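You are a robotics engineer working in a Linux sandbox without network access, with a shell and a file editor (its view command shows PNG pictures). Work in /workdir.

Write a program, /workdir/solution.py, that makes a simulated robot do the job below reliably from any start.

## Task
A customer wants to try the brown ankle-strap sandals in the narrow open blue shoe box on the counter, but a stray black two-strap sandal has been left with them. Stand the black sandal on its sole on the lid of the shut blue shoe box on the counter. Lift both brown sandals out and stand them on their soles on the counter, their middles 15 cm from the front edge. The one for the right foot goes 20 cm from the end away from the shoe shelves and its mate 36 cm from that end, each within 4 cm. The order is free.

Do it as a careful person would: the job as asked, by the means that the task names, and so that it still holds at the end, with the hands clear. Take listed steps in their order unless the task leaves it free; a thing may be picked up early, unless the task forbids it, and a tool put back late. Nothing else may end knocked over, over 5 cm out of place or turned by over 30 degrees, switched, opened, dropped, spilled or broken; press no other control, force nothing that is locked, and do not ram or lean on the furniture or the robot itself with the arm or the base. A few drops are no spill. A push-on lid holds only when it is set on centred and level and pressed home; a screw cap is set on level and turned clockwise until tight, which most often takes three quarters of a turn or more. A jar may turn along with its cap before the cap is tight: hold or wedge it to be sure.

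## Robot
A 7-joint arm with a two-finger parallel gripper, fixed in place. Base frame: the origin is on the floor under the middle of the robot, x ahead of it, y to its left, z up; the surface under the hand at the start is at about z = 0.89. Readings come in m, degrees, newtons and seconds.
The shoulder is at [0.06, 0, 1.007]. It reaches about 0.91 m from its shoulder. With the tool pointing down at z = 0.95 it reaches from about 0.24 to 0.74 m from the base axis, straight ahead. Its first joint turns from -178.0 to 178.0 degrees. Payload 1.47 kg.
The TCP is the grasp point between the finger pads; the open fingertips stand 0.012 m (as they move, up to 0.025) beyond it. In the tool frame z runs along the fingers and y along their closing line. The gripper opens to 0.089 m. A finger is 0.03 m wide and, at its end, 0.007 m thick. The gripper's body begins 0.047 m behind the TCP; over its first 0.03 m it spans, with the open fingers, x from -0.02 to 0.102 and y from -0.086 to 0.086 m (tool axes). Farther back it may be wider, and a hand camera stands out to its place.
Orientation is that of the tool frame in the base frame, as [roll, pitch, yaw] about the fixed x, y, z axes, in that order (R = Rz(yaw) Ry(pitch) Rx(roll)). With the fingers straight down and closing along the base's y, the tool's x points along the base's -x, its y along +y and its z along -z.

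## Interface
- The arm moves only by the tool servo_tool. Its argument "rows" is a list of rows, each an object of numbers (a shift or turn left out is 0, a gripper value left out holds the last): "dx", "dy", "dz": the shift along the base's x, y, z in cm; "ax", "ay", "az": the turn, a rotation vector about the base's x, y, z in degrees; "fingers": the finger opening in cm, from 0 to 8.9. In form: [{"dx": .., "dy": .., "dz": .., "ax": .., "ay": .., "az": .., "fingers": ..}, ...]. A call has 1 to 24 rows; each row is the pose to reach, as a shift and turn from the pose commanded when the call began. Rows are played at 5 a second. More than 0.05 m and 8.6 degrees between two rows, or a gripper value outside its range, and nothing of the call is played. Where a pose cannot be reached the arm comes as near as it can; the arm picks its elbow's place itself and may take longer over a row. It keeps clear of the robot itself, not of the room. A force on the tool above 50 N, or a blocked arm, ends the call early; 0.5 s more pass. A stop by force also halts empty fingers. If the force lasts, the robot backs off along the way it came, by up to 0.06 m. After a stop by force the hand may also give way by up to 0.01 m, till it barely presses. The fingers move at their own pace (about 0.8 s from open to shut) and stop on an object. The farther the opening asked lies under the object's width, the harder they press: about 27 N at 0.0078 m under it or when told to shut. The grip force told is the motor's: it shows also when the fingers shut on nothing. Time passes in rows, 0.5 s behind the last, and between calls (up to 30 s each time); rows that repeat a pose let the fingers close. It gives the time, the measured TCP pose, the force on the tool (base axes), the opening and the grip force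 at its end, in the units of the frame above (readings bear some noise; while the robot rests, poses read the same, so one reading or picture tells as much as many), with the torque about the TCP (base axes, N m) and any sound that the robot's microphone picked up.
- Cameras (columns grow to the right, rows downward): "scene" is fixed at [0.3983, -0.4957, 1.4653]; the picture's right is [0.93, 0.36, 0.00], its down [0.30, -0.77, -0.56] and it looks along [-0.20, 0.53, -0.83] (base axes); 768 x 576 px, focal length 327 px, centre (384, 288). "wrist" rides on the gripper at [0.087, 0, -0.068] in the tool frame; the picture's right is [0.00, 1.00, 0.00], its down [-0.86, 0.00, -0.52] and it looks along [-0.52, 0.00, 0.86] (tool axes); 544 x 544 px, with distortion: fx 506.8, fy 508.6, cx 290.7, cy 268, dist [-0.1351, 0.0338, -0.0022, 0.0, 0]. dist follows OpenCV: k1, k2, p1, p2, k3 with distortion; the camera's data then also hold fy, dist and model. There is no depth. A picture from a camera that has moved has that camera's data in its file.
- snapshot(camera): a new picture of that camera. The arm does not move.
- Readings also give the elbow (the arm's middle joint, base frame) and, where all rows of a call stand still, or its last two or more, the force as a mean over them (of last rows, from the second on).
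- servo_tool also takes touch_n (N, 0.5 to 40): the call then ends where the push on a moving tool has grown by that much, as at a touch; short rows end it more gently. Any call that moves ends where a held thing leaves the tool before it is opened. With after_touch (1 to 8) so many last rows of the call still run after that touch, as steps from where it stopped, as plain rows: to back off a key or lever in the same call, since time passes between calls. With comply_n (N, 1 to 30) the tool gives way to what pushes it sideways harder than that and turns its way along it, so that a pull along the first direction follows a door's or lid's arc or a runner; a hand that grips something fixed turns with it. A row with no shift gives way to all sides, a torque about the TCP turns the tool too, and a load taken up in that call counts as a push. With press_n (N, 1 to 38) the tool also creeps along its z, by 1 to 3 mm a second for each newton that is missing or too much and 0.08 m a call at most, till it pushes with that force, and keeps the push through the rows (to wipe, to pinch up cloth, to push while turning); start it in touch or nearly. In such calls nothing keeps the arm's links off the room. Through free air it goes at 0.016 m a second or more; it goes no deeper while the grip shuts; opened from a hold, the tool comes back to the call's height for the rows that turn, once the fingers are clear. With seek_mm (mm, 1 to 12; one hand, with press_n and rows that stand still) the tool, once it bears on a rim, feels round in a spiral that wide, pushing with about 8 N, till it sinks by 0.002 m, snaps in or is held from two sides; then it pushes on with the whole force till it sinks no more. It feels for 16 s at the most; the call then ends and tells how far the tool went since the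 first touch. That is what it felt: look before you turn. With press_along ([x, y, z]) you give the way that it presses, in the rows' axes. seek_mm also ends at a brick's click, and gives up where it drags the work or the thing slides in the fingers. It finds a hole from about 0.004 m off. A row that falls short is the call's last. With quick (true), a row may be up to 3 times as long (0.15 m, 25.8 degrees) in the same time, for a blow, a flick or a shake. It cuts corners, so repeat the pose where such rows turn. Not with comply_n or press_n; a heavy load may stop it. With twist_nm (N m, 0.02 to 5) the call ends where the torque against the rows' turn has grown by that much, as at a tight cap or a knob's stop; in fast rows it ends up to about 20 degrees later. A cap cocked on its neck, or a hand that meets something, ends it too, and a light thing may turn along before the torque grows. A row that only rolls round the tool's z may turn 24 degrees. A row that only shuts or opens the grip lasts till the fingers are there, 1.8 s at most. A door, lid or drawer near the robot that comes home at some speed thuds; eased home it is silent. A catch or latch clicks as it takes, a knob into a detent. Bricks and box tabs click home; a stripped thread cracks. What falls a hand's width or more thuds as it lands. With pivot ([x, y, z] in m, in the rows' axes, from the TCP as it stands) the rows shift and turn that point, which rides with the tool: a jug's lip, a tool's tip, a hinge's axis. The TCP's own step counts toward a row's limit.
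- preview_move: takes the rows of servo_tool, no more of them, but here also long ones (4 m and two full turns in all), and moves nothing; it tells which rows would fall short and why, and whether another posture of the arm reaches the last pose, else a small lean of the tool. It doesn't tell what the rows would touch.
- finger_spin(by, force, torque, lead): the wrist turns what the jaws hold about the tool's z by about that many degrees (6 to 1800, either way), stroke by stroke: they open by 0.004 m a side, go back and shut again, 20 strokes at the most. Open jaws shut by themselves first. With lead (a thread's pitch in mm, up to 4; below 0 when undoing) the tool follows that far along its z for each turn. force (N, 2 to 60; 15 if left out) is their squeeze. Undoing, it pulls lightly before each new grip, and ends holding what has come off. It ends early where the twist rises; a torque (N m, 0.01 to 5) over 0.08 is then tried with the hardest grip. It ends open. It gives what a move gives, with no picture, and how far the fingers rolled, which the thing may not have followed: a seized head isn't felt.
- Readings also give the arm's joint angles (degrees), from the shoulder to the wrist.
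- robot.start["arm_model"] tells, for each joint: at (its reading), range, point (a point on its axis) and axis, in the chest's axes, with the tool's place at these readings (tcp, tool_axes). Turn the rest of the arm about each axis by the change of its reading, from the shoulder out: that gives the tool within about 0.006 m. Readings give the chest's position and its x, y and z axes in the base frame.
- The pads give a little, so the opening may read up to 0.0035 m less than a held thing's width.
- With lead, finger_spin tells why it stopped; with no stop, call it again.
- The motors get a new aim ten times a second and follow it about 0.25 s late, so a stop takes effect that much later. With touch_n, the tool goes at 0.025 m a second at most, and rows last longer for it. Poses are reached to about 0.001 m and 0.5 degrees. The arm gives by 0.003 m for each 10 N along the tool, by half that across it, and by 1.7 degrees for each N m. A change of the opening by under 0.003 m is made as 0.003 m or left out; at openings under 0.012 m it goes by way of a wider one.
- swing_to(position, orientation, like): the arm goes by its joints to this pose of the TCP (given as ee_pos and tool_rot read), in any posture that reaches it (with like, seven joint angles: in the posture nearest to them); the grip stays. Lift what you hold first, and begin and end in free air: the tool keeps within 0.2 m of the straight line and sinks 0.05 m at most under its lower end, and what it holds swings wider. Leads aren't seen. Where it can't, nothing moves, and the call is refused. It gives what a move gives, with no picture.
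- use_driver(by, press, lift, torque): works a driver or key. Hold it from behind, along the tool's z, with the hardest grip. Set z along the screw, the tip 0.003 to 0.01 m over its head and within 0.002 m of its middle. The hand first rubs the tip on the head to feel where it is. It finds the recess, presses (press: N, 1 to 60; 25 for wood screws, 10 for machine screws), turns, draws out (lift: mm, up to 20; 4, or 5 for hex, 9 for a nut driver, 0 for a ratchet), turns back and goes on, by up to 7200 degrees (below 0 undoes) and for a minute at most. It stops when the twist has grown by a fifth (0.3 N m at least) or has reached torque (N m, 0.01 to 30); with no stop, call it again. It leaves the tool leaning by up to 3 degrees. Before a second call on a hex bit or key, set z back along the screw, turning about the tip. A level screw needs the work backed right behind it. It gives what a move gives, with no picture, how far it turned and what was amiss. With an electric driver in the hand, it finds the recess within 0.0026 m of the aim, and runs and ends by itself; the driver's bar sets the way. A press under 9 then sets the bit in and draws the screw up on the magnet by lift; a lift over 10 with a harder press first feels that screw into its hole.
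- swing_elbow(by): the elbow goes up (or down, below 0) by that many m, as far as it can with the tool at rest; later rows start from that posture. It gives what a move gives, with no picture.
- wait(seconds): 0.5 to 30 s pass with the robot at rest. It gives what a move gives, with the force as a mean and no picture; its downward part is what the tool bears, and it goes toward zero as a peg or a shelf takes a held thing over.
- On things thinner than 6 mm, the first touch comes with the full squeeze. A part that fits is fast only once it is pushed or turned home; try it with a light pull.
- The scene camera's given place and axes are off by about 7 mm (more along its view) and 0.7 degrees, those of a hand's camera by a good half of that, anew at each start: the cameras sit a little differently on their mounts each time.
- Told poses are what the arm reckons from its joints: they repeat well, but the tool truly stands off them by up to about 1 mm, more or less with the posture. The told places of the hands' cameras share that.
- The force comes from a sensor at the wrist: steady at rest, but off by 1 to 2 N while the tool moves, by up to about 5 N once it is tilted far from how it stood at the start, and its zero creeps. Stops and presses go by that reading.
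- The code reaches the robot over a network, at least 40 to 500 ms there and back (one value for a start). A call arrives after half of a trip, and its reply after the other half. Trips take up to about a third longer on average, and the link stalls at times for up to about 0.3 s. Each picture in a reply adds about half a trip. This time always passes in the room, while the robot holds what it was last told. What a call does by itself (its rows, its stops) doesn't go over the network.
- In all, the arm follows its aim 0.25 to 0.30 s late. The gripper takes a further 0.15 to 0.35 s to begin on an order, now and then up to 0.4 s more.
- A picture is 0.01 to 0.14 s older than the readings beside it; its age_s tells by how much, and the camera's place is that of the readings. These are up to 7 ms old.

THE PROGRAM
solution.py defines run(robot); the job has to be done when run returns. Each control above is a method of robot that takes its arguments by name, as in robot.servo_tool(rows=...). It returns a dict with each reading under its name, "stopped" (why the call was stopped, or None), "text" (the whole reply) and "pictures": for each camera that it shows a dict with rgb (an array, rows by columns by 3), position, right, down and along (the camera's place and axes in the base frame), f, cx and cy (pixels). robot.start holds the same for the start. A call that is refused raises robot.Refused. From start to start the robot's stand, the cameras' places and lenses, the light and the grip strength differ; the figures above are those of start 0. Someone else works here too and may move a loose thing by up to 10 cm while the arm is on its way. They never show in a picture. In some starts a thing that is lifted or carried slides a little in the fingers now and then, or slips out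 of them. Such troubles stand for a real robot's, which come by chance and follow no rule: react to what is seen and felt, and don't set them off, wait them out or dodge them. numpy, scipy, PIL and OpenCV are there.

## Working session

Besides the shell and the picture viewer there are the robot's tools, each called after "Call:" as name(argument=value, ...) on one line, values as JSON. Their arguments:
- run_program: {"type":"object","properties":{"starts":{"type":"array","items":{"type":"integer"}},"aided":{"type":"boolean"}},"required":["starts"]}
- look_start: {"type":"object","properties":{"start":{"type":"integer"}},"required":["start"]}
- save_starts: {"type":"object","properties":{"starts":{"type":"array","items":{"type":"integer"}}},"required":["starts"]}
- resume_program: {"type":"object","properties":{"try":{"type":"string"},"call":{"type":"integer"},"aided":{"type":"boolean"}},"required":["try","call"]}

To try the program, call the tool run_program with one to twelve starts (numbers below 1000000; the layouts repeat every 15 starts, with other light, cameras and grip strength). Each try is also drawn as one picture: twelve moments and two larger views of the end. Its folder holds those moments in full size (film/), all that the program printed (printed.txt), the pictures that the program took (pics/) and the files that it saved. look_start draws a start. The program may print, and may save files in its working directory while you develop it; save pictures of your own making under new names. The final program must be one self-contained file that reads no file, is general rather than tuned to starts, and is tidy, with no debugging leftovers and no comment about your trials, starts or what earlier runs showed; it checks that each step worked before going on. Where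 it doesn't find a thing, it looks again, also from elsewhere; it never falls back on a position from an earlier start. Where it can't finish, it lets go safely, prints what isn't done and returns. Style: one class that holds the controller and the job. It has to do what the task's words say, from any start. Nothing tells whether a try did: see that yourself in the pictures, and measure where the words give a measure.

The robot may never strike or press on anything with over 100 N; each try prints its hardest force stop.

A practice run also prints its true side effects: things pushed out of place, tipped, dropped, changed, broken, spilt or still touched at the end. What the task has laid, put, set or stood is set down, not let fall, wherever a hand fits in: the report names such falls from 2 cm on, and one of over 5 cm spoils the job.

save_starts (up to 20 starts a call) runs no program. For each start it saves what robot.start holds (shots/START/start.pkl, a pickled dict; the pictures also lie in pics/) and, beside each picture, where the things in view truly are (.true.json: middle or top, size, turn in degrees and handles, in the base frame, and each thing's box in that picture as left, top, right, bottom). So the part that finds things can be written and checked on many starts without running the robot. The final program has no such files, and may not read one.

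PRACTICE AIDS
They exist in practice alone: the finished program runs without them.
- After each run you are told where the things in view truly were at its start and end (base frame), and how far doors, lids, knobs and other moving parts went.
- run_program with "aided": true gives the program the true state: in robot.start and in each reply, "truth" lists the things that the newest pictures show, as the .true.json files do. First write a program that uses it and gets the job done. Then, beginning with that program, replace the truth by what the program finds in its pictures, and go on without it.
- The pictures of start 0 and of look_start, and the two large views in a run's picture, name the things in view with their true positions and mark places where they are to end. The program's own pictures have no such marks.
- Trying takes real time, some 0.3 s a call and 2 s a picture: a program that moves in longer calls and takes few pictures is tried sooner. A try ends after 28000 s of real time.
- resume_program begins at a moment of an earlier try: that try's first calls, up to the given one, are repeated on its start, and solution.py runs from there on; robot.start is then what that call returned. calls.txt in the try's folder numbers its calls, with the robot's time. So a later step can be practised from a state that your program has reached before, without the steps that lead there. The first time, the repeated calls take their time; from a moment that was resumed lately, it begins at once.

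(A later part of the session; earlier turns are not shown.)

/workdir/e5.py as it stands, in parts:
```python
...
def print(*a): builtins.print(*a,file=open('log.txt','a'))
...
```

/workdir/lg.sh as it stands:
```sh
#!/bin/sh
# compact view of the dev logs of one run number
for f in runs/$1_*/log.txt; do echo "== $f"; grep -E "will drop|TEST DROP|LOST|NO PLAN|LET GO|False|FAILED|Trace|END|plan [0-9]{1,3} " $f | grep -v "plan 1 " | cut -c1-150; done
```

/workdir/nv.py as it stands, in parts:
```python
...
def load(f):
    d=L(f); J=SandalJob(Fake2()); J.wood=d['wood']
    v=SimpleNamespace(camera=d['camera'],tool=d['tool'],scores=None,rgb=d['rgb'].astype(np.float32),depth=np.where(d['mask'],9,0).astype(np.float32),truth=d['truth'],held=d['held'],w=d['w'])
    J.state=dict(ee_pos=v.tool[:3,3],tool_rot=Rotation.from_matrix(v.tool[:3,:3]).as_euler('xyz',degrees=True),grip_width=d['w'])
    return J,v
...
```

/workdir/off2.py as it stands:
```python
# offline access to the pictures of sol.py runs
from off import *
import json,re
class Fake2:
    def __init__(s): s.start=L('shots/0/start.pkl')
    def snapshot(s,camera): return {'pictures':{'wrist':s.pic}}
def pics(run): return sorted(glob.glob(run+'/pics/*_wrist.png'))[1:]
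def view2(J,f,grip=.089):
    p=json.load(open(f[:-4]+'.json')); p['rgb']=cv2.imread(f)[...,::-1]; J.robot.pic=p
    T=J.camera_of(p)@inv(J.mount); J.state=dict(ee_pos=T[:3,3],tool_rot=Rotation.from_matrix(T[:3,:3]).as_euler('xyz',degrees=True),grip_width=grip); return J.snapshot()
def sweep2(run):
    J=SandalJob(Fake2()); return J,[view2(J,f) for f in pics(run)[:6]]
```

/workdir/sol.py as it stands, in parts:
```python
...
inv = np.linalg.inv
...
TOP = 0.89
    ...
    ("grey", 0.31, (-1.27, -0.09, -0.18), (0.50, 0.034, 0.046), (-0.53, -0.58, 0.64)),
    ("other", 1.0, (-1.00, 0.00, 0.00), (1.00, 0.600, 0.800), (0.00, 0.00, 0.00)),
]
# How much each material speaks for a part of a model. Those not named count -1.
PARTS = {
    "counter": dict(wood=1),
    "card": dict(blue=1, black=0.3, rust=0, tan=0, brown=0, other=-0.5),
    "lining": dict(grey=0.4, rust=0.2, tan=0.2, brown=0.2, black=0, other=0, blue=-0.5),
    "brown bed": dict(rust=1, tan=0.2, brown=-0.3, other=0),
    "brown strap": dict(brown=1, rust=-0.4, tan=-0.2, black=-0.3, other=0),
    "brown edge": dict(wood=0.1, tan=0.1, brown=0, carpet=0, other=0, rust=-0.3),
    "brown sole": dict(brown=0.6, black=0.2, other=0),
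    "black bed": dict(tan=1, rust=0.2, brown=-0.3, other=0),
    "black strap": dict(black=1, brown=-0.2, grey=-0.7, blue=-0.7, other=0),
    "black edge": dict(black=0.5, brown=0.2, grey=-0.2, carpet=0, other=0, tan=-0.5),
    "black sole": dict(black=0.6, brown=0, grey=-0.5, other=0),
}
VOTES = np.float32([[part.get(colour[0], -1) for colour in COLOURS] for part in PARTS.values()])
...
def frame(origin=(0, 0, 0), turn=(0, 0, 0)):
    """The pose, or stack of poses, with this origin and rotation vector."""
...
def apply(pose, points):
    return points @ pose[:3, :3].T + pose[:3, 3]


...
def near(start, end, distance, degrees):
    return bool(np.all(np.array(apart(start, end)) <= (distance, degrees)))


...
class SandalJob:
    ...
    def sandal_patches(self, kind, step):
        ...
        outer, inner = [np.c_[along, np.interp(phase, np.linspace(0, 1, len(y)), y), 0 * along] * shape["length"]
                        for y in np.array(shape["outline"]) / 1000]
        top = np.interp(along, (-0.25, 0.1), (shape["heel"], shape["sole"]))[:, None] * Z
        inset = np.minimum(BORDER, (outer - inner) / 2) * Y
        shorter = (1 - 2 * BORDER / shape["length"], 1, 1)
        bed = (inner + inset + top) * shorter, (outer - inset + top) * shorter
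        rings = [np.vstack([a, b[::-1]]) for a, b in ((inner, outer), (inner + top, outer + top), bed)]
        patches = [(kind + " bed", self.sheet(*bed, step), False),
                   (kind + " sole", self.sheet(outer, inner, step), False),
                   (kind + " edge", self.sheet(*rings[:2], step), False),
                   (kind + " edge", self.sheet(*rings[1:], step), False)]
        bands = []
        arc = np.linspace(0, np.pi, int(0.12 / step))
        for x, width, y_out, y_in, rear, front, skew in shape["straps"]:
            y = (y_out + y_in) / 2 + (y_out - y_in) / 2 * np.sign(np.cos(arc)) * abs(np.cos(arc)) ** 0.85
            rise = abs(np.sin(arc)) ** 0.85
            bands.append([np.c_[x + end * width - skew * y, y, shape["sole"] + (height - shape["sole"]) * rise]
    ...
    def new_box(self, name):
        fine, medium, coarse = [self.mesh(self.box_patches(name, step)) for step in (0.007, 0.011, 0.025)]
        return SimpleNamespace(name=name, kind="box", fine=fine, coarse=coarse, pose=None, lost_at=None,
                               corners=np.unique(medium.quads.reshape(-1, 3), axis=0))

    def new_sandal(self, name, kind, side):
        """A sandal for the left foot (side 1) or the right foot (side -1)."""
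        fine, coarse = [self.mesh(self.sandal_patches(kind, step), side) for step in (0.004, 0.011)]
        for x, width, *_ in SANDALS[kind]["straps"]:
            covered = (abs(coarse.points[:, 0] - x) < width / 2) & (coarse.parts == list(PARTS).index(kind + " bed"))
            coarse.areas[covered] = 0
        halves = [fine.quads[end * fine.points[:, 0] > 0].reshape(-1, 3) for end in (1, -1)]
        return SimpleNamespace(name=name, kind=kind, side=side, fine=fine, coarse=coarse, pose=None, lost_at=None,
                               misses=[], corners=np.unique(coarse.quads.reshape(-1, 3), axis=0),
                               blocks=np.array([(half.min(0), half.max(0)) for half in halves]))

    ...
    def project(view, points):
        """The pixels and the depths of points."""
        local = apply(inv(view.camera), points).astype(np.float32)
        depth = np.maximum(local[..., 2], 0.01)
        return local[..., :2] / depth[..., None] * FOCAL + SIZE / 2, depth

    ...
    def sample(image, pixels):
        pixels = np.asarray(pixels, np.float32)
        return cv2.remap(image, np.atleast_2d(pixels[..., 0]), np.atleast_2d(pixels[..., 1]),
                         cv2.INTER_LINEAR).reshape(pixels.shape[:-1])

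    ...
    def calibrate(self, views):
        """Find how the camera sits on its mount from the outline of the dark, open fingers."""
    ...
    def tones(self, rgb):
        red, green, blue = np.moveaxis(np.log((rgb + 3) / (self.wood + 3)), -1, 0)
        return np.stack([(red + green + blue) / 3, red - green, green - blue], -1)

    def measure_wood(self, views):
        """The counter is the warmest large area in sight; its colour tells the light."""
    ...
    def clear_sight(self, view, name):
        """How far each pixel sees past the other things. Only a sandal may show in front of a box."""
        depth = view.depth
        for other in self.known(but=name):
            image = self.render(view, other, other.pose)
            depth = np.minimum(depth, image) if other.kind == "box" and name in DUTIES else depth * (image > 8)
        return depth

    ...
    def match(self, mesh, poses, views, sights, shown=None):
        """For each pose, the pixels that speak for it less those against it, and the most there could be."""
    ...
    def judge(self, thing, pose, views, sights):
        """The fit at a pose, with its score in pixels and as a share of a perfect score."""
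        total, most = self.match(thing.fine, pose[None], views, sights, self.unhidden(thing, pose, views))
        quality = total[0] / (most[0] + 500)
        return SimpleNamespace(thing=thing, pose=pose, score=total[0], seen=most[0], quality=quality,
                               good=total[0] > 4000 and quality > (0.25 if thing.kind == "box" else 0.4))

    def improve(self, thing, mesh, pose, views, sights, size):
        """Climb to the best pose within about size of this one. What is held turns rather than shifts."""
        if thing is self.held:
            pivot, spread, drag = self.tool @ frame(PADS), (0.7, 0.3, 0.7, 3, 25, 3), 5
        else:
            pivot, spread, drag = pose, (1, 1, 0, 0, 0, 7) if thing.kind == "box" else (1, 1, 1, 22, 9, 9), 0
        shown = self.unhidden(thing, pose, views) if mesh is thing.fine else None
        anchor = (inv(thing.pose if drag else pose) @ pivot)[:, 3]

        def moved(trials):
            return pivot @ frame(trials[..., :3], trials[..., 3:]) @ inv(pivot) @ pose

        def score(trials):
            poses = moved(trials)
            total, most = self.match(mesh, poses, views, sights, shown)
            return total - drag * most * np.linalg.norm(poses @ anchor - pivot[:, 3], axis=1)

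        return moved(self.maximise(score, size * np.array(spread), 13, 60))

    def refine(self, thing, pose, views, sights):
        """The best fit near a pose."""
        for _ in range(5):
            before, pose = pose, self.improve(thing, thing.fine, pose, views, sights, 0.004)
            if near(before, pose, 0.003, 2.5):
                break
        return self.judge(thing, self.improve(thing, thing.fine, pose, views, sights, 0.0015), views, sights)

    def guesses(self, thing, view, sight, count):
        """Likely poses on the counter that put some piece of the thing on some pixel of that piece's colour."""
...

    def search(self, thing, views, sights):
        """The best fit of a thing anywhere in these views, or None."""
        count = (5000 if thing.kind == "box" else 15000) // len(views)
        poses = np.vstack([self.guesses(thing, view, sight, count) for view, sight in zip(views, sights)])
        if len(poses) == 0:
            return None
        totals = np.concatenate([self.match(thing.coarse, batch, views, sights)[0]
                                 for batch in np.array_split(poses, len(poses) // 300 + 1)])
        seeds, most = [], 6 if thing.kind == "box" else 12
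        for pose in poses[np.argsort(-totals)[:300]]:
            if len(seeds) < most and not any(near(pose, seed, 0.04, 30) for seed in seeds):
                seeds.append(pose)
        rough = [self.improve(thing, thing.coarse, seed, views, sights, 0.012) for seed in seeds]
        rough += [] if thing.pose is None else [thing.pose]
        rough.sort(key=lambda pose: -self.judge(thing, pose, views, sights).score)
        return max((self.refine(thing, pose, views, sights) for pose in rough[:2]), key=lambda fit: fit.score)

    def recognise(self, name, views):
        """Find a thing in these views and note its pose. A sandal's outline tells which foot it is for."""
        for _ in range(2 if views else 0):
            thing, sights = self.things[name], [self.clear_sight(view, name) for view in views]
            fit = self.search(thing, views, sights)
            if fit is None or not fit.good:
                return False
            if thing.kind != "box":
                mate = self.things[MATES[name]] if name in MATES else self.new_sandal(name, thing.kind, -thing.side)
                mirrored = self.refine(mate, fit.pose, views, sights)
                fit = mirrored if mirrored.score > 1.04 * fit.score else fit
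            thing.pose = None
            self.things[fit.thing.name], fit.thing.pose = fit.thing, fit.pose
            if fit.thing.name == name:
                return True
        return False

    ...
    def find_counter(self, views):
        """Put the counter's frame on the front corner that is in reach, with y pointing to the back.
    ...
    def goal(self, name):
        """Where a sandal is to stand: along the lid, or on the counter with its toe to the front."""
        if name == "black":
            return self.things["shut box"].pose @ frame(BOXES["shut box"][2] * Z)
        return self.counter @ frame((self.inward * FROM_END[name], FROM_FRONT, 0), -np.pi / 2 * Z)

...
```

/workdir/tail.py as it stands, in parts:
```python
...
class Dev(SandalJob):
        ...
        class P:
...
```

Call:
run_program(starts=[9,13,14,15,16,17], aided=true)

```text
start 9: the program ran to its end; ended at 225 s after 133 calls; force stops 0; side effects: none; picture: runs/016_start9/film.png
truly, at the start (base frame, m): black two-strap sandal middle [0.474, -0.247, 1.016], turned -135.0 degrees; 168 by 300 mm shoe box lid middle [0.643, -0.078, 0.974], turned -135.0 degrees; walnut ankle-strap sandal middle [0.445, -0.277, 0.931], turned 135.0 degrees; stock counter top [0.898, -0.106, 0.89], turned -135.0 degrees; walnut ankle-strap sandal middle [0.504, -0.219, 0.931], turned 135.0 degrees; harbour sandal box middle [0.474, -0.247, 0.94], turned -135.0 degrees; crepe suede brush middle [0.421, -0.498, 0.905], turned -51.0 degrees; foam applicator middle [0.484, -0.435, 0.903]
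truly, at the end (base frame, m): black two-strap sandal middle [0.642, -0.081, 1.014], turned 136.0 degrees; 168 by 300 mm shoe box lid middle [0.643, -0.078, 0.974], turned -135.0 degrees; walnut ankle-strap sandal middle [0.276, -0.385, 0.916], turned 133.0 degrees; stock counter top [0.898, -0.106, 0.89], turned -135.0 degrees; walnut ankle-strap sandal middle [0.155, -0.507, 0.916], turned 135.0 degrees; crepe suede brush middle [0.421, -0.498, 0.905], turned -51.0 degrees; new hold card middle [0.364, -0.59, 0.89], turned -131.0 degrees; foam applicator middle [0.484, -0.435, 0.903]; harbour sandal box middle [0.473, -0.245, 0.94], turned -134.0 degrees; dust cloth middle [0.219, -0.707, 0.893], its own corners [[0.211, -0.622, 0.891], [0.207, -0.625, 0.893], [0.209, -0.627, 0.894], [0.215, -0.626, 0.896]], 27% lying open; VOID stamp middle [0.552, -0.551, 0.929], turned -130.0 degrees; parcel scale tare button middle [0.326, -0.786, 0.954], slid to -0.0 (shut 0.0, open 0.002)
truly, parts that move: printer power switch turns from -12 (shut) to 12 (open) degrees: 12 at the start, 12 to 12 on the way, 12 at the end; print key slides from 0 (shut) to 3 (open) mm: -0 at the start, -0 to -0 on the way, -0 at the end; markdown dial turns from -45 (shut) to 45 (open) degrees: -45 at the start, -45 to -45 on the way, -45 at the end; parcel scale tare button slides from 0 (shut) to 2 (open) mm: -0 at the start, -0 to -0 on the way, -0 at the end
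Done: the black sandal on the lid of the shut box
Done: the right brown sandal on the counter
Done: the left brown sandal on the counter

start 13: the program ran to its end; ended at 196 s after 132 calls; force stops 0; side effects: none; picture: runs/016_start13/film.png
truly, at the start (base frame, m): black two-strap sandal middle [0.58, -0.283, 1.016], turned -135.0 degrees; 168 by 300 mm shoe box lid middle [0.75, -0.113, 0.974], turned -135.0 degrees; walnut ankle-strap sandal middle [0.551, -0.313, 0.931], turned 135.0 degrees; stock counter top [1.004, -0.141, 0.89], turned -135.0 degrees; walnut ankle-strap sandal middle [0.61, -0.254, 0.931], turned 135.0 degrees; harbour sandal box middle [0.58, -0.283, 0.94], turned -135.0 degrees; crepe suede brush middle [0.527, -0.534, 0.905], turned -51.0 degrees; foam applicator middle [0.591, -0.47, 0.903]; new hold card middle [0.47, -0.626, 0.89], turned -131.0 degrees
truly, at the end (base frame, m): black two-strap sandal middle [0.753, -0.109, 1.014], turned 136.0 degrees; 168 by 300 mm shoe box lid middle [0.75, -0.113, 0.974], turned -135.0 degrees; walnut ankle-strap sandal middle [0.373, -0.423, 0.916], turned 136.0 degrees; stock counter top [1.004, -0.141, 0.89], turned -135.0 degrees; walnut ankle-strap sandal middle [0.264, -0.546, 0.916], turned 135.0 degrees; crepe suede brush middle [0.527, -0.534, 0.905], turned -51.0 degrees; new hold card middle [0.47, -0.626, 0.89], turned -131.0 degrees; harbour sandal box middle [0.579, -0.283, 0.94], turned -135.0 degrees; top care unit drawer middle [0.411, -0.51, 0.761], slid to 0.0 (shut 0.0, open 0.465); dust cloth middle [0.325, -0.742, 0.893], its own corners [[0.317, -0.657, 0.891], [0.313, -0.66, 0.893], [0.315, -0.663, 0.894], [0.321, -0.662, 0.896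]], 27% lying open; VOID stamp middle [0.658, -0.587, 0.929], turned -130.0 degrees
truly, parts that move: top care unit drawer slides from 0 (shut) to 465 (open) mm: 0 at the start, 0 to 0 on the way, 0 at the end; print key slides from 0 (shut) to 3 (open) mm: -0 at the start, -0 to -0 on the way, -0 at the end; markdown dial turns from -45 (shut) to 45 (open) degrees: -45 at the start, -45 to -45 on the way, -45 at the end; printer lid turns from 0 (shut) to 100 (open) degrees: -0 at the start, -0 to -0 on the way, -0 at the end; second care unit drawer slides from 0 (shut) to 465 (open) mm: 0 at the start, 0 to 0 on the way, 0 at the end
Done: the black sandal on the lid of the shut box
Done: the right brown sandal on the counter
Done: the left brown sandal on the counter

start 14: the program ran to its end; ended at 336 s after 177 calls; force stops 0; side effects: none; picture: runs/016_start14/film.png
truly, at the start (base frame, m): black two-strap sandal middle [0.58, -0.283, 1.016], turned -135.0 degrees; 168 by 300 mm shoe box lid middle [0.75, -0.113, 0.974], turned -135.0 degrees; walnut ankle-strap sandal middle [0.551, -0.313, 0.931], turned 135.0 degrees; stock counter top [1.004, -0.141, 0.89], turned -135.0 degrees; walnut ankle-strap sandal middle [0.61, -0.254, 0.931], turned 135.0 degrees
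truly, at the end (base frame, m): black two-strap sandal middle [0.756, -0.111, 1.014], turned 134.0 degrees; 168 by 300 mm shoe box lid middle [0.75, -0.113, 0.974], turned -135.0 degrees; walnut ankle-strap sandal middle [0.379, -0.416, 0.916], turned 137.0 degrees; stock counter top [1.004, -0.141, 0.89], turned -135.0 degrees; walnut ankle-strap sandal middle [0.264, -0.543, 0.916], turned 137.0 degrees; crepe suede brush middle [0.527, -0.534, 0.905], turned -51.0 degrees; new hold card middle [0.47, -0.626, 0.89], turned -131.0 degrees; foam applicator middle [0.591, -0.47, 0.903]; harbour sandal box middle [0.578, -0.283, 0.94], turned -136.0 degrees; dust cloth middle [0.325, -0.742, 0.893], its own corners [[0.317, -0.657, 0.891], [0.313, -0.66, 0.893], [0.315, -0.663, 0.894], [0.321, -0.662, 0.896]], 27% lying open; VOID stamp middle [0.658, -0.587, 0.929], turned -130.0 degrees
truly, parts that move: top care unit drawer slides from 0 (shut) to 465 (open) mm: 0 at the start, 0 to 0 on the way, 0 at the end; printer power switch turns from -12 (shut) to 12 (open) degrees: 12 at the start, 12 to 12 on the way, 12 at the end; print key slides from 0 (shut) to 3 (open) mm: -0 at the start, -0 to -0 on the way, -0 at the end; printer lid turns from 0 (shut) to 100 (open) degrees: -0 at the start, -0 to -0 on the way, -0 at the end; scanner trigger slides from 0 (shut) to 5 (open) mm: -0 at the start, -0 to -0 on the way, -0 at the end; parcel scale tare button slides from 0 (shut) to 2 (open) mm: -0 at the start, -0 to -0 on the way, -0 at the end
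Done: the black sandal on the lid of the shut box
Done: the right brown sandal on the counter
Done: the left brown sandal on the counter

start 15: the program ran to its end; ended at 236 s after 155 calls; force stops 0; side effects: none; picture: runs/016_start15/film.png
truly, at the start (base frame, m): black two-strap sandal middle [0.474, -0.248, 1.016], turned -135.0 degrees; 168 by 300 mm shoe box lid middle [0.643, -0.078, 0.974], turned -135.0 degrees; walnut ankle-strap sandal middle [0.445, -0.277, 0.931], turned 135.0 degrees; stock counter top [0.898, -0.106, 0.89], turned -135.0 degrees; walnut ankle-strap sandal middle [0.504, -0.219, 0.931], turned 135.0 degrees; harbour sandal box middle [0.474, -0.247, 0.94], turned -135.0 degrees; crepe suede brush middle [0.421, -0.499, 0.905], turned -51.0 degrees; foam applicator middle [0.484, -0.435, 0.903]; new hold card middle [0.364, -0.59, 0.89], turned -131.0 degrees; VOID stamp middle [0.552, -0.552, 0.929], turned -130.0 degrees; old sale sticker middle [0.543, -0.025, 0.988], turned -125.0 degrees
truly, at the end (base frame, m): black two-strap sandal middle [0.643, -0.076, 1.014], turned -43.0 degrees; 168 by 300 mm shoe box lid middle [0.643, -0.078, 0.974], turned -135.0 degrees; walnut ankle-strap sandal middle [0.271, -0.381, 0.916], turned 134.0 degrees; stock counter top [0.898, -0.106, 0.89], turned -135.0 degrees; walnut ankle-strap sandal middle [0.157, -0.509, 0.916], turned 135.0 degrees; crepe suede brush middle [0.421, -0.499, 0.905], turned -51.0 degrees; new hold card middle [0.364, -0.59, 0.89], turned -131.0 degrees; foam applicator middle [0.484, -0.435, 0.903]; harbour sandal box middle [0.47, -0.244, 0.94], turned -134.0 degrees; dust cloth middle [0.219, -0.707, 0.893], its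 own corners [[0.211, -0.622, 0.891], [0.206, -0.625, 0.893], [0.209, -0.627, 0.894], [0.215, -0.626, 0.896]], 27% lying open
truly, parts that move: printer power switch turns from -12 (shut) to 12 (open) degrees: 12 at the start, 12 to 12 on the way, 12 at the end; print key slides from 0 (shut) to 3 (open) mm: -0 at the start, -0 to -0 on the way, -0 at the end
Done: the black sandal on the lid of the shut box
Done: the right brown sandal on the counter
Done: the left brown sandal on the counter

start 16: the program ran to its end; ended at 203 s after 132 calls; force stops 0; side effects: none; picture: runs/016_start16/film.png
truly, at the start (base frame, m): black two-strap sandal middle [0.51, -0.283, 1.016], turned -135.0 degrees; 168 by 300 mm shoe box lid middle [0.679, -0.113, 0.974], turned -135.0 degrees; walnut ankle-strap sandal middle [0.48, -0.313, 0.931], turned 135.0 degrees; stock counter top [0.933, -0.141, 0.89], turned -135.0 degrees; walnut ankle-strap sandal middle [0.539, -0.254, 0.931], turned 135.0 degrees; harbour sandal box middle [0.509, -0.283, 0.94], turned -135.0 degrees; old sale sticker middle [0.578, -0.06, 0.988], turned -125.0 degrees; foam applicator middle [0.52, -0.47, 0.903]; crepe suede brush middle [0.456, -0.534, 0.905], turned -51.0 degrees; new hold card middle [0.4, -0.626, 0.89], turned -131.0 degrees
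truly, at the end (base frame, m): black two-strap sandal middle [0.677, -0.111, 1.014], turned 140.0 degrees; 168 by 300 mm shoe box lid middle [0.679, -0.113, 0.974], turned -135.0 degrees; walnut ankle-strap sandal middle [0.299, -0.427, 0.916], turned 137.0 degrees; stock counter top [0.933, -0.141, 0.89], turned -135.0 degrees; walnut ankle-strap sandal middle [0.183, -0.551, 0.916], turned 135.0 degrees; crepe suede brush middle [0.456, -0.534, 0.905], turned -51.0 degrees; new hold card middle [0.4, -0.626, 0.89], turned -131.0 degrees; foam applicator middle [0.52, -0.47, 0.903]; harbour sandal box middle [0.503, -0.281, 0.94], turned -137.0 degrees; dust cloth middle [0.255, -0.742, 0.893], its own corners [[0.247, -0.657, 0.891], [0.242, -0.66, 0.893], [0.244, -0.663, 0.894], [0.25, -0.662, 0.896]], 27% lying open; VOID stamp middle [0.587, -0.587, 0.929], turned -130.0 degrees; parcel scale tare button middle [0.362, -0.821, 0.954], slid to -0.0 (shut 0.0, open 0.002)
truly, parts that move: top care unit drawer slides from 0 (shut) to 465 (open) mm: 0 at the start, 0 to 0 on the way, 0 at the end; print key slides from 0 (shut) to 3 (open) mm: -0 at the start, -0 to -0 on the way, -0 at the end; markdown dial turns from -45 (shut) to 45 (open) degrees: -45 at the start, -45 to -45 on the way, -45 at the end; scanner trigger slides from 0 (shut) to 5 (open) mm: -0 at the start, -0 to -0 on the way, -0 at the end; parcel scale tare button slides from 0 (shut) to 2 (open) mm: -0 at the start, -0 to -0 on the way, -0 at the end
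Done: the black sandal on the lid of the shut box
Done: the right brown sandal on the counter
Done: the left brown sandal on the counter

start 17: the program ran to its end; ended at 310 s after 178 calls; force stops 0; side effects: sandal g3 right was dropped, not set down; walnut ankle-strap sandal was let fall 12 cm into its place; picture: runs/016_start17/film.png
truly, at the start (base frame, m): black two-strap sandal middle [0.58, -0.283, 1.016], turned -135.0 degrees; 168 by 300 mm shoe box lid middle [0.75, -0.113, 0.974], turned -135.0 degrees; walnut ankle-strap sandal middle [0.551, -0.313, 0.931], turned 135.0 degrees; walnut ankle-strap sandal middle [0.61, -0.254, 0.931], turned 135.0 degrees; old sale sticker middle [0.649, -0.06, 0.988], turned -125.0 degrees; harbour sandal box middle [0.58, -0.283, 0.94], turned -135.0 degrees
truly, at the end (base frame, m): black two-strap sandal middle [0.753, -0.119, 1.014], turned 136.0 degrees; 168 by 300 mm shoe box lid middle [0.75, -0.113, 0.974], turned -135.0 degrees; walnut ankle-strap sandal middle [0.374, -0.426, 0.916], turned 135.0 degrees; walnut ankle-strap sandal middle [0.582, -0.241, 0.932], turned 142.0 degrees
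truly, parts that move: top care unit drawer slides from 0 (shut) to 465 (open) mm: 0 at the start, 0 to 0 on the way, 0 at the end; print key slides from 0 (shut) to 3 (open) mm: -0 at the start, -0 to -0 on the way, -0 at the end; clear key slides from 0 (shut) to 3 (open) mm: -0 at the start, -0 to -0 on the way, -0 at the end; markdown dial turns from -45 (shut) to 45 (open) degrees: -45 at the start, -45 to -45 on the way, -45 at the end; printer lid turns from 0 (shut) to 100 (open) degrees: -0 at the start, -0 to -0 on the way, -0 at the end; scanner trigger slides from 0 (shut) to 5 (open) mm: -0 at the start, -0 to -0 on the way, -0 at the end; second care unit drawer slides from 0 (shut) to 465 (open) mm: 0 at the start, 0 to 0 on the way, 0 at the end; parcel scale tare button slides from 0 (shut) to 2 (open) mm: -0 at the start, -0 to -0 on the way, -0 at the end
Done: the black sandal on the lid of the shut box
Not done: the right brown sandal on the counter
Done: the left brown sandal on the counter
```

```bash
cd /workdir && for s in 17; do echo "== $s"; sed -n '/TEST DROP/,$p' runs/016_start$s/log.txt | grep -v -E "no view|rec open|watch|fingers 0.065" | cut -c1-150 | head -44; done; ./lg.sh 016 | grep -A14 -E "start(14|15)/" | cut -c1-130 | grep -v w60
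```

```text
== 17
  TEST DROP at [576.5 129.7 199.4]
  LOST 0.0
LOCATE right t 114.8
  rec left True 3 q0.68 s18 [565.4 189.8  42.1] y135 t90 ERR [-1.6 -2.   1.1 -0.6  1.5] 1.2s
  rec right False 3 q0.52 s1 None 0.9s
  rec right False 4 q0.37 s0 None 1.3s
  rec right False 3 q0.38 s4 None 0.9s
LOCATE left t 151.4
  rec left True 3 q0.69 s16 [565.7 190.4  42.3] y135 t89 ERR [-1.3 -1.3  1.3 -0.9  1.1] 1.1s
  rec right False 3 q0.24 s0 None 1.3s
  plan 14 cost 0.31 w33 z [ 0.9 -9.7 -2.1] x [ 0.2 -2.1  9.8] rest [366.7 150.   35.7] y135 t15  h [202, 181, 106] 0.1s
  there True q 0.78 0.85 ratio 0.91 [5.5 2.4]
  there True q 0.42 0.47 ratio 0.90 [2.  2.3]
  fingers 0 0.0328 27.6 [0.2, 0.9, 1.5]
  plan 1 cost 0.31 w33 z [ 0.9 -9.1 -4. ] x [ 0.1 -4.1  9.1] rest [360. 150.  26.] y135 t0  h [207, 198, 99, 85] 0.0s
  stop stopped in row 12: the force on the tool changed by as much as was asked; the commanded po short [18.3  0.7] F [-0.6, 0.2, -2.5] []
LOCATE left t 193.4
  rec left True 3 q0.81 s58 [360.  148.2  26.9] y136 t1 ERR [-1.9 -1.1  0.9  0.6  0.7] 1.3s
  rec right False 3 q0.04 s0 None 0.7s
LOCATE right t 204.9
  rec right False 3 q0.32 s9 None 1.0s
  rec right False 4 q0.38 s0 None 1.3s
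  rec right False 3 q0.39 s0 None 1.1s
LOCATE black t 237.3
  rec shut box True 3 q0.85 s166 [847.6 193.7  50. ] y-45 t0 ERR [-1.5 -0.2 -0.   0.1  0. ] 0.7s
  rec black True 3 q0.72 s46 [846.5 200.2 125.7] y136 t1 ERR [-0.4  0.   1.7  0.3  1.1] 1.1s
LOCATE right t 246.6
  rec right False 3 q0.34 s9 None 0.8s
  rec right False 4 q0.40 s0 None 1.4s
  rec right False 3 q0.13 s0 None 1.0s
LOCATE right t 278.5
  rec right False 3 q0.21 s0 None 0.9s
  rec right False 4 q0.06 s0 None 1.2s
  rec right False 3 q0.00 s0 None 1.0s
END t 309.4 real 394 cpu 48 pics 80
== runs/016_start14/log.txt
will drop ('left', 0.07293608905339649)
  plan 14 cost 0.31 w33 z [ 0.9  9.7 -2.1] x [0.2 2.1 9.8] rest [193.3 150.   35.7] y136 t15  h [202, 202, 123, 100, 81] 0.1s
  plan 13 cost 0.32 w33 z [ 0.9 -9.5 -3.1] x [ 0.3 -3.1  9.5] rest [368.9 144.   38.5] y136 t20  h [201, 182, 106] 0.1s
  TEST DROP at [574.9 136.3 201.3]
  LOST 0.0
  rec left False 3 q0.16 s0 None 0.7s
  rec left False 4 q0.36 s0 None 1.5s
  rec left False 3 q0.00 s0 None 0.9s
  rec left False 3 q0.14 s0 None 0.9s
  plan 16 cost 0.80 w33 z [ 0.8 -8.6 -5. ] x [ 0.4 -5.   8.7] rest [364.5 144.   32.7] y136 t10  h [193, 203, 98] 0.2s
  there False q -0.71 0.00 ratio -641.52 [21.8 13.6]
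  plan 16 cost 0.69 w33 z [ 0.8 -9.1 -4.1] x [ 0.4 -4.1  9.1] rest [366.7 144.   35.7] y136 t15  h [195, 204, 108] 0.2s
END t 335.6 real 417 cpu 42 pics 74
== runs/016_start15/log.txt
will drop ('right', 0.04370052658559323)
  rec left False 3 q0.33 s7 None 1.0s
  plan 14 cost 0.31 w33 z [ 0.9  9.7 -2.1] x [0.2 2.1 9.8] rest [193.3 150.   35.7] y136 t15  h [202, 203, 123, 97, 81] 0.1s
  TEST DROP at [642.9 136.2 202.7]
  LOST 0.0
  rec right False 3 q0.00 s0 None 2.1s
  rec right False 4 q0.39 s0 None 1.3s
  plan 12 cost 0.70 w33 z [ 0.8  9.1 -4.1] x [0.4 4.1 9.1] rest [200. 150.  26.] y136 t0  h [196, 213, 125, 88, 62] 0.1s
  plan 12 cost 0.32 w33 z [ 0.9 -9.7 -2.1] x [ 0.2 -2.1  9.8] rest [371.  144.   40.9] y136 t25  h [201, 182, 111] 0.1s
END t 236.2 real 302 cpu 37 pics 66
== runs/016_start16/log.txt
will drop ('left', 0.031365280320366645)
```

```bash
cd /workdir && python3 - <<'E'
import cv2,glob,numpy as np
def R(f): 
    im=cv2.imread(f); return cv2.resize(im,(im.shape[1]*2//3,400))[:,:1200]
a=sorted(glob.glob('runs/016_start17/d*_recright.jpg')); print(a)
b=sorted(glob.glob('runs/016_start14/d*_recleft.jpg')); print(b)
c=sorted(glob.glob('runs/016_start15/d*_recleft.jpg')); print(c)
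cv2.imwrite('v/a.jpg',np.vstack([R(a[6]),R(b[3]),R(c[0])]))
E
```

```text
['runs/016_start17/d08_recright.jpg', 'runs/016_start17/d14_recright.jpg', 'runs/016_start17/d15_recright.jpg', 'runs/016_start17/d16_recright.jpg', 'runs/016_start17/d18_recright.jpg', 'runs/016_start17/d25_recright.jpg', 'runs/016_start17/d26_recright.jpg', 'runs/016_start17/d27_recright.jpg', 'runs/016_start17/d28_recright.jpg', 'runs/016_start17/d30_recright.jpg', 'runs/016_start17/d31_recright.jpg', 'runs/016_start17/d32_recright.jpg', 'runs/016_start17/d33_recright.jpg', 'runs/016_start17/d34_recright.jpg', 'runs/016_start17/d35_recright.jpg']
['runs/016_start14/d09_recleft.jpg', 'runs/016_start14/d16_recleft.jpg', 'runs/016_start14/d20_recleft.jpg', 'runs/016_start14/d21_recleft.jpg', 'runs/016_start14/d22_recleft.jpg', 'runs/016_start14/d25_recleft.jpg', 'runs/016_start14/d26_recleft.jpg', 'runs/016_start14/d29_recleft.jpg', 'runs/016_start14/d34_recleft.jpg']
['runs/016_start15/d11_recleft.jpg', 'runs/016_start15/d18_recleft.jpg', 'runs/016_start15/d26_recleft.jpg', 'runs/016_start15/d32_recleft.jpg']
```

View /workdir/v/a.jpg

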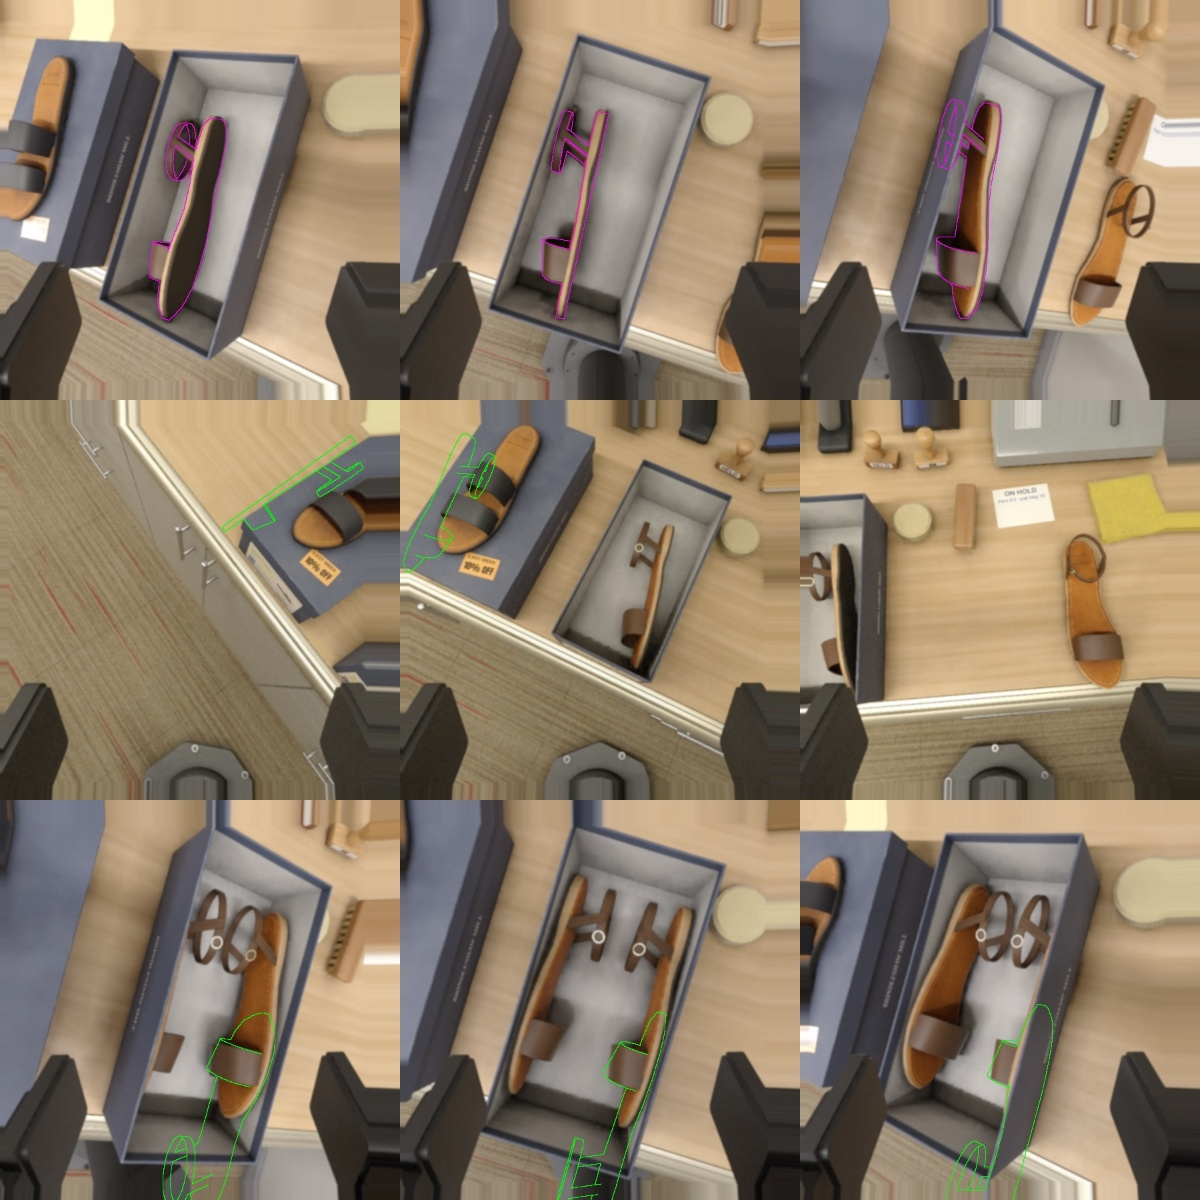

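```bash
cd /workdir && export OMP_NUM_THREADS=1 OPENBLAS_NUM_THREADS=1 && cat > mkset.py <<'E'
# collect look_round triples that show the open box, with the poses found by a long search
from off2 import *
import json
cv2.setNumThreads(1)
def triples(run):
    C=[l.split()[-1] for l in open(run+'/calls.txt') if l.strip()]; P=pics(run); k=0; groups=[]; cur=[]
    for i,c in enumerate(C):
        if c=='snapshot':
            if C[i-1]=='swing_to': cur.append(P[k])
            k+=1
        elif c!='swing_to' and cur: groups.append(cur); cur=[]
    return P
def prep(run):
    J,Vs=sweep2(run); J.calibrate(Vs); J.measure_wood(Vs); J.find_counter(Vs); [J.recognise(n,Vs) for n in ('shut box','open box')]; return J
def index(run):
    # picture index of each recognise call in the log, by counting snapshots
    for i,f in enumerate(pics(run)):
        p=json.load(open(f[:-4]+'.json')); e,a=np.array(p['position']),np.array(p['along']); yield i,f,e,a
if __name__=='__main__':
  for run in sys.argv[1:]:
    J=prep(run); out=[]
    for i,f,e,a in index(run):
        hit=e+a*(TOP+.03-e[2])/a[2]; l=apply(inv(J.counter),hit); out.append('%d:%d%s'%(i,l[0]*J.inward*100,'' if e[2]>1.19 else '*'))
    print(run,' '.join(out))
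E
python3 mkset.py runs/016_start17 runs/016_start14 runs/016_start15 runs/015_start8
```

```text
runs/016_start17 0:93 1:98 2:88 3:64 4:34 5:5 6:60 7:60 8:61 9:84 10:84 11:85 12:55* 13:60* 14:59* 15:84* 16:84* 17:88 18:84 19:81 20:60 21:60 22:61 23:70* 24:63* 25:74* 26:62 27:60 28:58 29:88 30:64 31:34 32:6 33:77 34:50 35:19 36:55 37:53 38:52 39:50* 40:57* 41:46* 42:41* 43:38* 44:35 45:35 46:36 47:62 48:60 49:58 50:88 51:64 52:34 53:6 54:77 55:50 56:19 57:89 58:84 59:81 60:62 61:60 62:58 63:88 64:64 65:34 66:6 67:77 68:50 69:19 70:62 71:60 72:58 73:88 74:64 75:34 76:5 77:77 78:50 79:19
runs/016_start14 0:94 1:99 2:88 3:64 4:34 5:5 6:60 7:61 8:61 9:85 10:85 11:84 12:55 13:60* 14:60* 15:84* 16:84* 17:89 18:85 19:81 20:60 21:60 22:61 23:70* 24:63* 25:75* 26:15* 27:16* 28:20 29:20 30:20 31:55 32:54 33:52 34:50* 35:58* 36:44* 37:56 38:54 39:52 40:88 41:64 42:34 43:5 44:77 45:50 46:19 47:89 48:85 49:82 50:19 51:20 52:20 53:56 54:54 55:52 56:48* 57:58* 58:59 59:57 60:55 61:50* 62:43* 63:40* 64:38* 65:37 66:36 67:36 68:89 69:85 70:82 71:19 72:20 73:20
runs/016_start15 0:98 1:104 2:93 3:69 4:39 5:10 6:61 7:61 8:60 9:84 10:85 11:85 12:53* 13:59* 14:58* 15:85* 16:85* 17:85* 18:85* 19:82 20:84 21:89 22:61 23:61 24:60 25:70* 26:63* 27:74* 28:69 29:67 30:65 31:93 32:69 33:39 34:10 35:82 36:55 37:24 38:67 39:65 40:64 41:72* 42:63* 43:80* 44:16* 45:18* 46:19 47:20 48:20 49:55 50:54 51:52 52:51* 53:58* 54:46* 55:42* 56:40* 57:36 58:36 59:35 60:82 61:84 62:89 63:19 64:20 65:20
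runs/015_start8 0:93 1:98 2:87 3:64 4:34 5:5 6:60 7:60 8:59 9:84 10:84 11:83 12:54* 13:60* 14:59* 15:84* 16:84* 17:88 18:84 19:81 20:60 21:60 22:61 23:70* 24:63* 25:74* 26:69 27:67 28:65 29:88 30:64 31:34 32:5 33:66 34:65 35:63 36:72* 37:63* 38:79* 39:16* 40:18* 41:19 42:19 43:20 44:55 45:53 46:51 47:50* 48:57* 49:46* 50:41* 51:39* 52:35 53:35 54:35 55:89 56:84 57:81 58:18 59:19 60:19
```

```bash
cd /workdir && export OMP_NUM_THREADS=1 OPENBLAS_NUM_THREADS=1 && cat > mkcases.py <<'E'
from mkset import *
# run, picture indices, target, other sandal in view (found first), black on the lid
CASES=[('016_start17',(47,48,49),'right',None),('016_start17',(26,27,28),'right','left'),('016_start14',(37,38,39),'left',None),('016_start14',(53,54,55),'left',None),
 ('016_start14',(40,41,42,43),'left',None),('016_start15',(22,23,24),'left','right'),('016_start15',(22,23,24),'right',None),('016_start15',(28,29,30),'right','left'),('015_start8',(26,27,28),'right','left'),('015_start8',(44,45,46),'left',None),
 ('016_start14',(20,21,22),'right',None),('016_start17',(20,21,22),'right',None)]
out=[]
for run,idx,name,other in CASES:
    run='runs/'+run; J=prep(run); P=pics(run); W=[view2(J,P[i]) for i in idx]; J.things['black'].pose=J.goal('black')
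    J.recognise('open box',W)
    def best(n):
        th=J.things[n]; S=[J.clear_sight(v,n) for v in W]; B=J.things['open box'].pose
        F=[J.search(th,W,S) for _ in range(3)]
        F+=[J.refine(th,J.improve(th,th.coarse,B@frame((0,y,.04),h*Z)@frame(turn=r*np.pi/2*X),W,S,.012),W,S) for y in (-.05,0,.05) for h in (0,np.pi) for r in (1,-1)]
        return max(F,key=lambda f:f.score)
    if other: J.things[other].pose=best(other).pose
    f=best(name); l=apply(inv(J.counter),f.pose[:3,3]); print(run,idx,name,'q%.2f s%.0f'%(f.quality,f.score/1e3),l,np.degrees(np.arccos(f.pose[2,2])).round(),flush=True)
    for v in W: v.scores=None; v.rgb=v.rgb.astype(np.float16); v.depth=v.depth.astype(np.float16)
    out.append(dict(run=run,views=W,name=name,ref=f.pose,poses={k:t.pose for k,t in J.things.items()},wood=J.wood,counter=J.counter,inward=J.inward))
pickle.dump(out,open('v/cases.pkl','wb'))
E
cat > cases.py <<'E'
from mkset import *
def cases():
    for c in L('v/cases.pkl'):
        J=SandalJob(Fake2()); J.wood,J.counter,J.inward=c['wood'],c['counter'],c['inward']
        for k,p in c['poses'].items(): J.things[k].pose=p
        for v in c['views']: v.rgb=v.rgb.astype(np.float32); v.depth=v.depth.astype(np.float32)
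        yield J,c['views'],J.things[c['name']],c['ref'],c['run'][5:]
E
time python3 mkcases.py; cat > t.py <<'E'
from cases import *
for J,W,th,ref,run in cases():
    T=[]
    for v in W:
        m=th.fine; k=(m.parts==list(PARTS).index('brown sole'))&(np.sum((apply(inv(ref),v.camera[:3,3])-m.points)*m.areas,1)/np.linalg.norm(m.areas,axis=1).clip(1e-12)>.06)&(abs(m.points[:,1])<.018)&(abs(m.points[:,0])<.1)
        px,d=J.project(v,apply(ref,m.points[k])) if k.any() else (None,None)
        if px is None: continue
        ok=J.sample(J.clear_sight(v,th.name),px)>d+.005
        if ok.sum()>20: T.append(np.stack([J.sample(J.tones(v.rgb)[...,i].astype(np.float32),px) for i in range(3)],1)[ok])
    if T: T=np.vstack(T); print(run,len(T),np.percentile(T,(15,50,85),axis=0).T.round(2).tolist())
E
python3 t.py
```

```text
runs/016_start17 (47, 48, 49) right q0.32 s9 [-0.6142  0.1667  0.0408] 88.0
runs/016_start17 (26, 27, 28) right q0.46 s12 [-0.6162  0.1661  0.0406] 88.0
runs/016_start14 (37, 38, 39) left q0.41 s12 [-0.573   0.1683  0.0419] 87.0
runs/016_start14 (53, 54, 55) left q0.40 s11 [-0.5726  0.1684  0.0419] 88.0
runs/016_start14 (40, 41, 42, 43) left q0.66 s16 [-0.2007  0.1537 -0.0055] 4.0
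runs/016_start15 (22, 23, 24) left q0.72 s25 [-0.5408  0.1912  0.0409] 89.0
runs/016_start15 (22, 23, 24) right q0.68 s23 [-0.6758  0.1924  0.0416] 89.0
runs/016_start15 (28, 29, 30) right q0.50 s11 [-0.6541  0.1671  0.0422] 89.0
runs/015_start8 (26, 27, 28) right q0.51 s11 [-0.6516  0.1656  0.0419] 89.0
runs/015_start8 (44, 45, 46) left q0.59 s14 [-0.5375  0.188   0.0418] 90.0
runs/016_start14 (20, 21, 22) right q0.69 s26 [-0.6763  0.1932  0.0418] 89.0
runs/016_start17 (20, 21, 22) right q0.71 s26 [-0.6762  0.1918  0.0408] 88.0
016_start17 513 [[-2.11, -2.06, -2.03], [0.02, 0.03, 0.05], [-0.04, -0.02, 0.01]]
016_start17 513 [[-2.39, -2.33, -2.27], [0.09, 0.11, 0.13], [-0.04, 0.0, 0.04]]
016_start14 368 [[-3.01, -2.83, -2.65], [-0.17, -0.07, 0.04], [-0.37, -0.21, -0.08]]
016_start14 358 [[-2.85, -2.66, -2.49], [-0.15, -0.04, 0.05], [-0.32, -0.17, -0.06]]
016_start15 95 [[-3.17, -2.98, -1.64], [-0.24, -0.17, -0.03], [-0.48, -0.37, -0.13]]
015_start8 95 [[-3.33, -3.2, -2.49], [-0.24, -0.14, -0.03], [-0.48, -0.32, -0.19]]
real	2m25.465s
user	2m24.482s
sys	0m0.948s
```

```bash
cd /workdir && export OMP_NUM_THREADS=1 OPENBLAS_NUM_THREADS=1 && cp sol.py src/sol_v3.py && python3 - <<'E'
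s=open('sol.py').read()
def rep(a,b):
    global s
    assert s.count(a)==1,(s.count(a),a); s=s.replace(a,b)
rep('''    ("other", 1.0,''','''    ("dark", 0.5, (-2.60, -0.02, -0.13), (0.35, 0.090, 0.150), (0.60, 0.60, 0.70)),
    ("other", 1.0,''')
a=s.index('PARTS = {'); b=s.index('VOTES =')
s=s[:a]+'''PARTS = {
    "counter": dict(wood=1),
    "card": dict(blue=1, black=0.3, rust=0, tan=0, brown=0, dark=0, other=-0.5),
    "lining": dict(grey=0.4, rust=0.2, tan=0.2, brown=0.2, black=0, dark=0, other=0, blue=-0.5),
    "brown bed": dict(rust=1, tan=0.2, brown=-0.3, dark=-0.3, other=0),
    "brown strap": dict(brown=1, rust=-0.4, tan=-0.2, black=-0.3, dark=-0.3, other=0),
    "brown edge": dict(wood=0.1, tan=0.1, brown=0, carpet=0, dark=0, other=0, rust=-0.3),
    "black bed": dict(tan=1, rust=0.2, brown=-0.3, dark=-0.3, other=0),
    "black strap": dict(black=1, dark=0.2, brown=-0.2, grey=-0.7, blue=-0.7, other=0),
    "black edge": dict(black=0.5, brown=0.2, dark=0.2, grey=-0.2, carpet=0, other=0, tan=-0.5),
    "sole": dict(dark=0.3, black=0.1, brown=0, grey=-0.5, other=0),
}
'''+s[b:]
rep('(kind + " sole", ','("sole", ')
open('sol.py','w').write(s)
E
cat > bench_search.py <<'E'
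from cases import *
part=int(sys.argv[1]); N=int(sys.argv[2])
for i,(J,W,th,ref,run) in enumerate(cases()):
    if i%2!=part: continue
    S=[J.clear_sight(v,th.name) for v in W]; r=J.refine(th,ref,W,S); out=''; t=time.time()
    if i==4: ref=r.pose
    for k in range(N):
        J.random=np.random.default_rng(k); f=J.search(th,W,S)
        out+='.' if near(f.pose,r.pose,.012,12) and f.good else 'q' if near(f.pose,r.pose,.012,12) else 'X' if f.good else 'n'
    print(i,run,th.name,'ref q%.2f s%.0f'%(r.quality,r.score/1e3),out,'%.1fs'%((time.time()-t)/N),flush=True)
E
(python3 bench_search.py 0 12 > v/b0.txt & python3 bench_search.py 1 12 > v/b1.txt; wait); sort -n v/b0.txt v/b1.txt
```

```text
0 016_start17 right ref q0.60 s14 XX..XX...... 1.0s
1 016_start17 right ref q0.60 s15 ...........n 1.0s
2 016_start14 left ref q0.63 s16 n....n....n. 1.0s
3 016_start14 left ref q0.62 s16 nn...n.....n 0.9s
4 016_start14 left ref q0.66 s16 ............ 1.1s
5 016_start15 left ref q0.73 s25 ............ 1.0s
6 016_start15 right ref q0.68 s23 n..X......XX 1.0s
7 016_start15 right ref q0.62 s13 n.....nn.n.. 1.1s
8 015_start8 right ref q0.63 s13 .....nnn...n 1.2s
9 015_start8 left ref q0.61 s14 ......nn.n.. 1.0s
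10 016_start14 right ref q0.69 s26 .X....XXX.X. 1.0s
11 016_start17 right ref q0.72 s26 ..X....X.... 1.0s
```

```bash
cd /workdir && export OMP_NUM_THREADS=1 OPENBLAS_NUM_THREADS=1 && python3 - <<'E'
s=open('sol.py').read()
def rep(a,b):
    global s
    assert s.count(a)==1,(s.count(a),a); s=s.replace(a,b)
a=s.index('    def search('); b=s.index('    def recognise(')
s=s[:a]+'''    def shortlist(self, thing, poses, views, sights):
        """The few best distinct poses that the most likely guesses climb to."""
        def totals(trials):
            return np.concatenate([self.match(thing.coarse, batch, views, sights)[0]
                                   for batch in np.array_split(trials, len(trials) // 300 + 1)])

        poses = poses[np.argsort(-totals(poses))[:200]]
        for size in np.geomspace(0.018, 0.005, 10):
            steps = self.random.normal(0, size, (len(poses) * 12, 6)) * thing.freedom
            steps[::12] = 0
            trials = np.repeat(poses, 12, 0) @ frame(steps[:, :3], steps[:, 3:])
            poses = trials[12 * np.arange(len(poses)) + totals(trials).reshape(-1, 12).argmax(1)]
        best = []
        for pose in poses[np.argsort(-totals(poses))]:
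            if len(best) < 8 and not any(near(pose, other, 0.03, 25) for other in best):
                best.append(pose)
        return best

    def search(self, thing, views, sights):
        """The best fit of a thing anywhere in these views, or None."""
        count = (3000 if thing.kind == "box" else 30000) // len(views)
        poses = np.vstack([self.guesses(thing, view, sight, count) for view, sight in zip(views, sights)])
        if len(poses) == 0:
            return None
        rough = [self.improve(thing, thing.coarse, pose, views, sights, 0.008)
                 for pose in self.shortlist(thing, poses, views, sights)]
        rough += [] if thing.pose is None else [thing.pose]
        rough.sort(key=lambda pose: -self.judge(thing, pose, views, sights).score)
        return max((self.refine(thing, pose, views, sights) for pose in rough[:2]), key=lambda fit: fit.score)

'''+s[b:]
rep('''pose, (1, 1, 0, 0, 0, 7) if thing.kind == "box" else (1, 1, 1, 22, 9, 9), 0''','''pose, thing.freedom, 0''')
rep('''pose=None, lost_at=None,
                               corners=np.unique(medium''','''pose=None, lost_at=None,
                               freedom=(1, 1, 0, 0, 0, 7), corners=np.unique(medium''')
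rep('''                               misses=[], corners=np.unique(coarse.quads.reshape(-1, 3), axis=0),
''','''                               freedom=(1, 1, 1, 22, 9, 9), corners=np.unique(coarse.quads.reshape(-1, 3), axis=0),
''')
rep('''                               blocks=np.array([(half.min(0), half.max(0)) for half in halves]))''','''                               blocks=np.array([(half.min(0), half.max(0)) for half in halves]), misses=[])''')
open('sol.py','w').write(s)
E
(python3 bench_search.py 0 20 > v/b0.txt & python3 bench_search.py 1 20 > v/b1.txt; wait); sort -n v/b0.txt v/b1.txt
```

```text
0 016_start17 right ref q0.60 s14 .....X........X.X... 2.0s
1 016_start17 right ref q0.60 s15 .................... 1.8s
2 016_start14 left ref q0.63 s16 .................... 2.2s
3 016_start14 left ref q0.62 s16 .................... 2.1s
4 016_start14 left ref q0.66 s16 .................... 1.9s
5 016_start15 left ref q0.73 s25 .................... 1.9s
6 016_start15 right ref q0.68 s23 .................... 2.0s
7 016_start15 right ref q0.62 s13 ................n... 2.1s
8 015_start8 right ref q0.63 s13 ..n................. 1.8s
9 015_start8 left ref q0.61 s14 .................... 1.9s
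10 016_start14 right ref q0.69 s26 .................... 1.9s
11 016_start17 right ref q0.72 s26 .................... 2.0s
```

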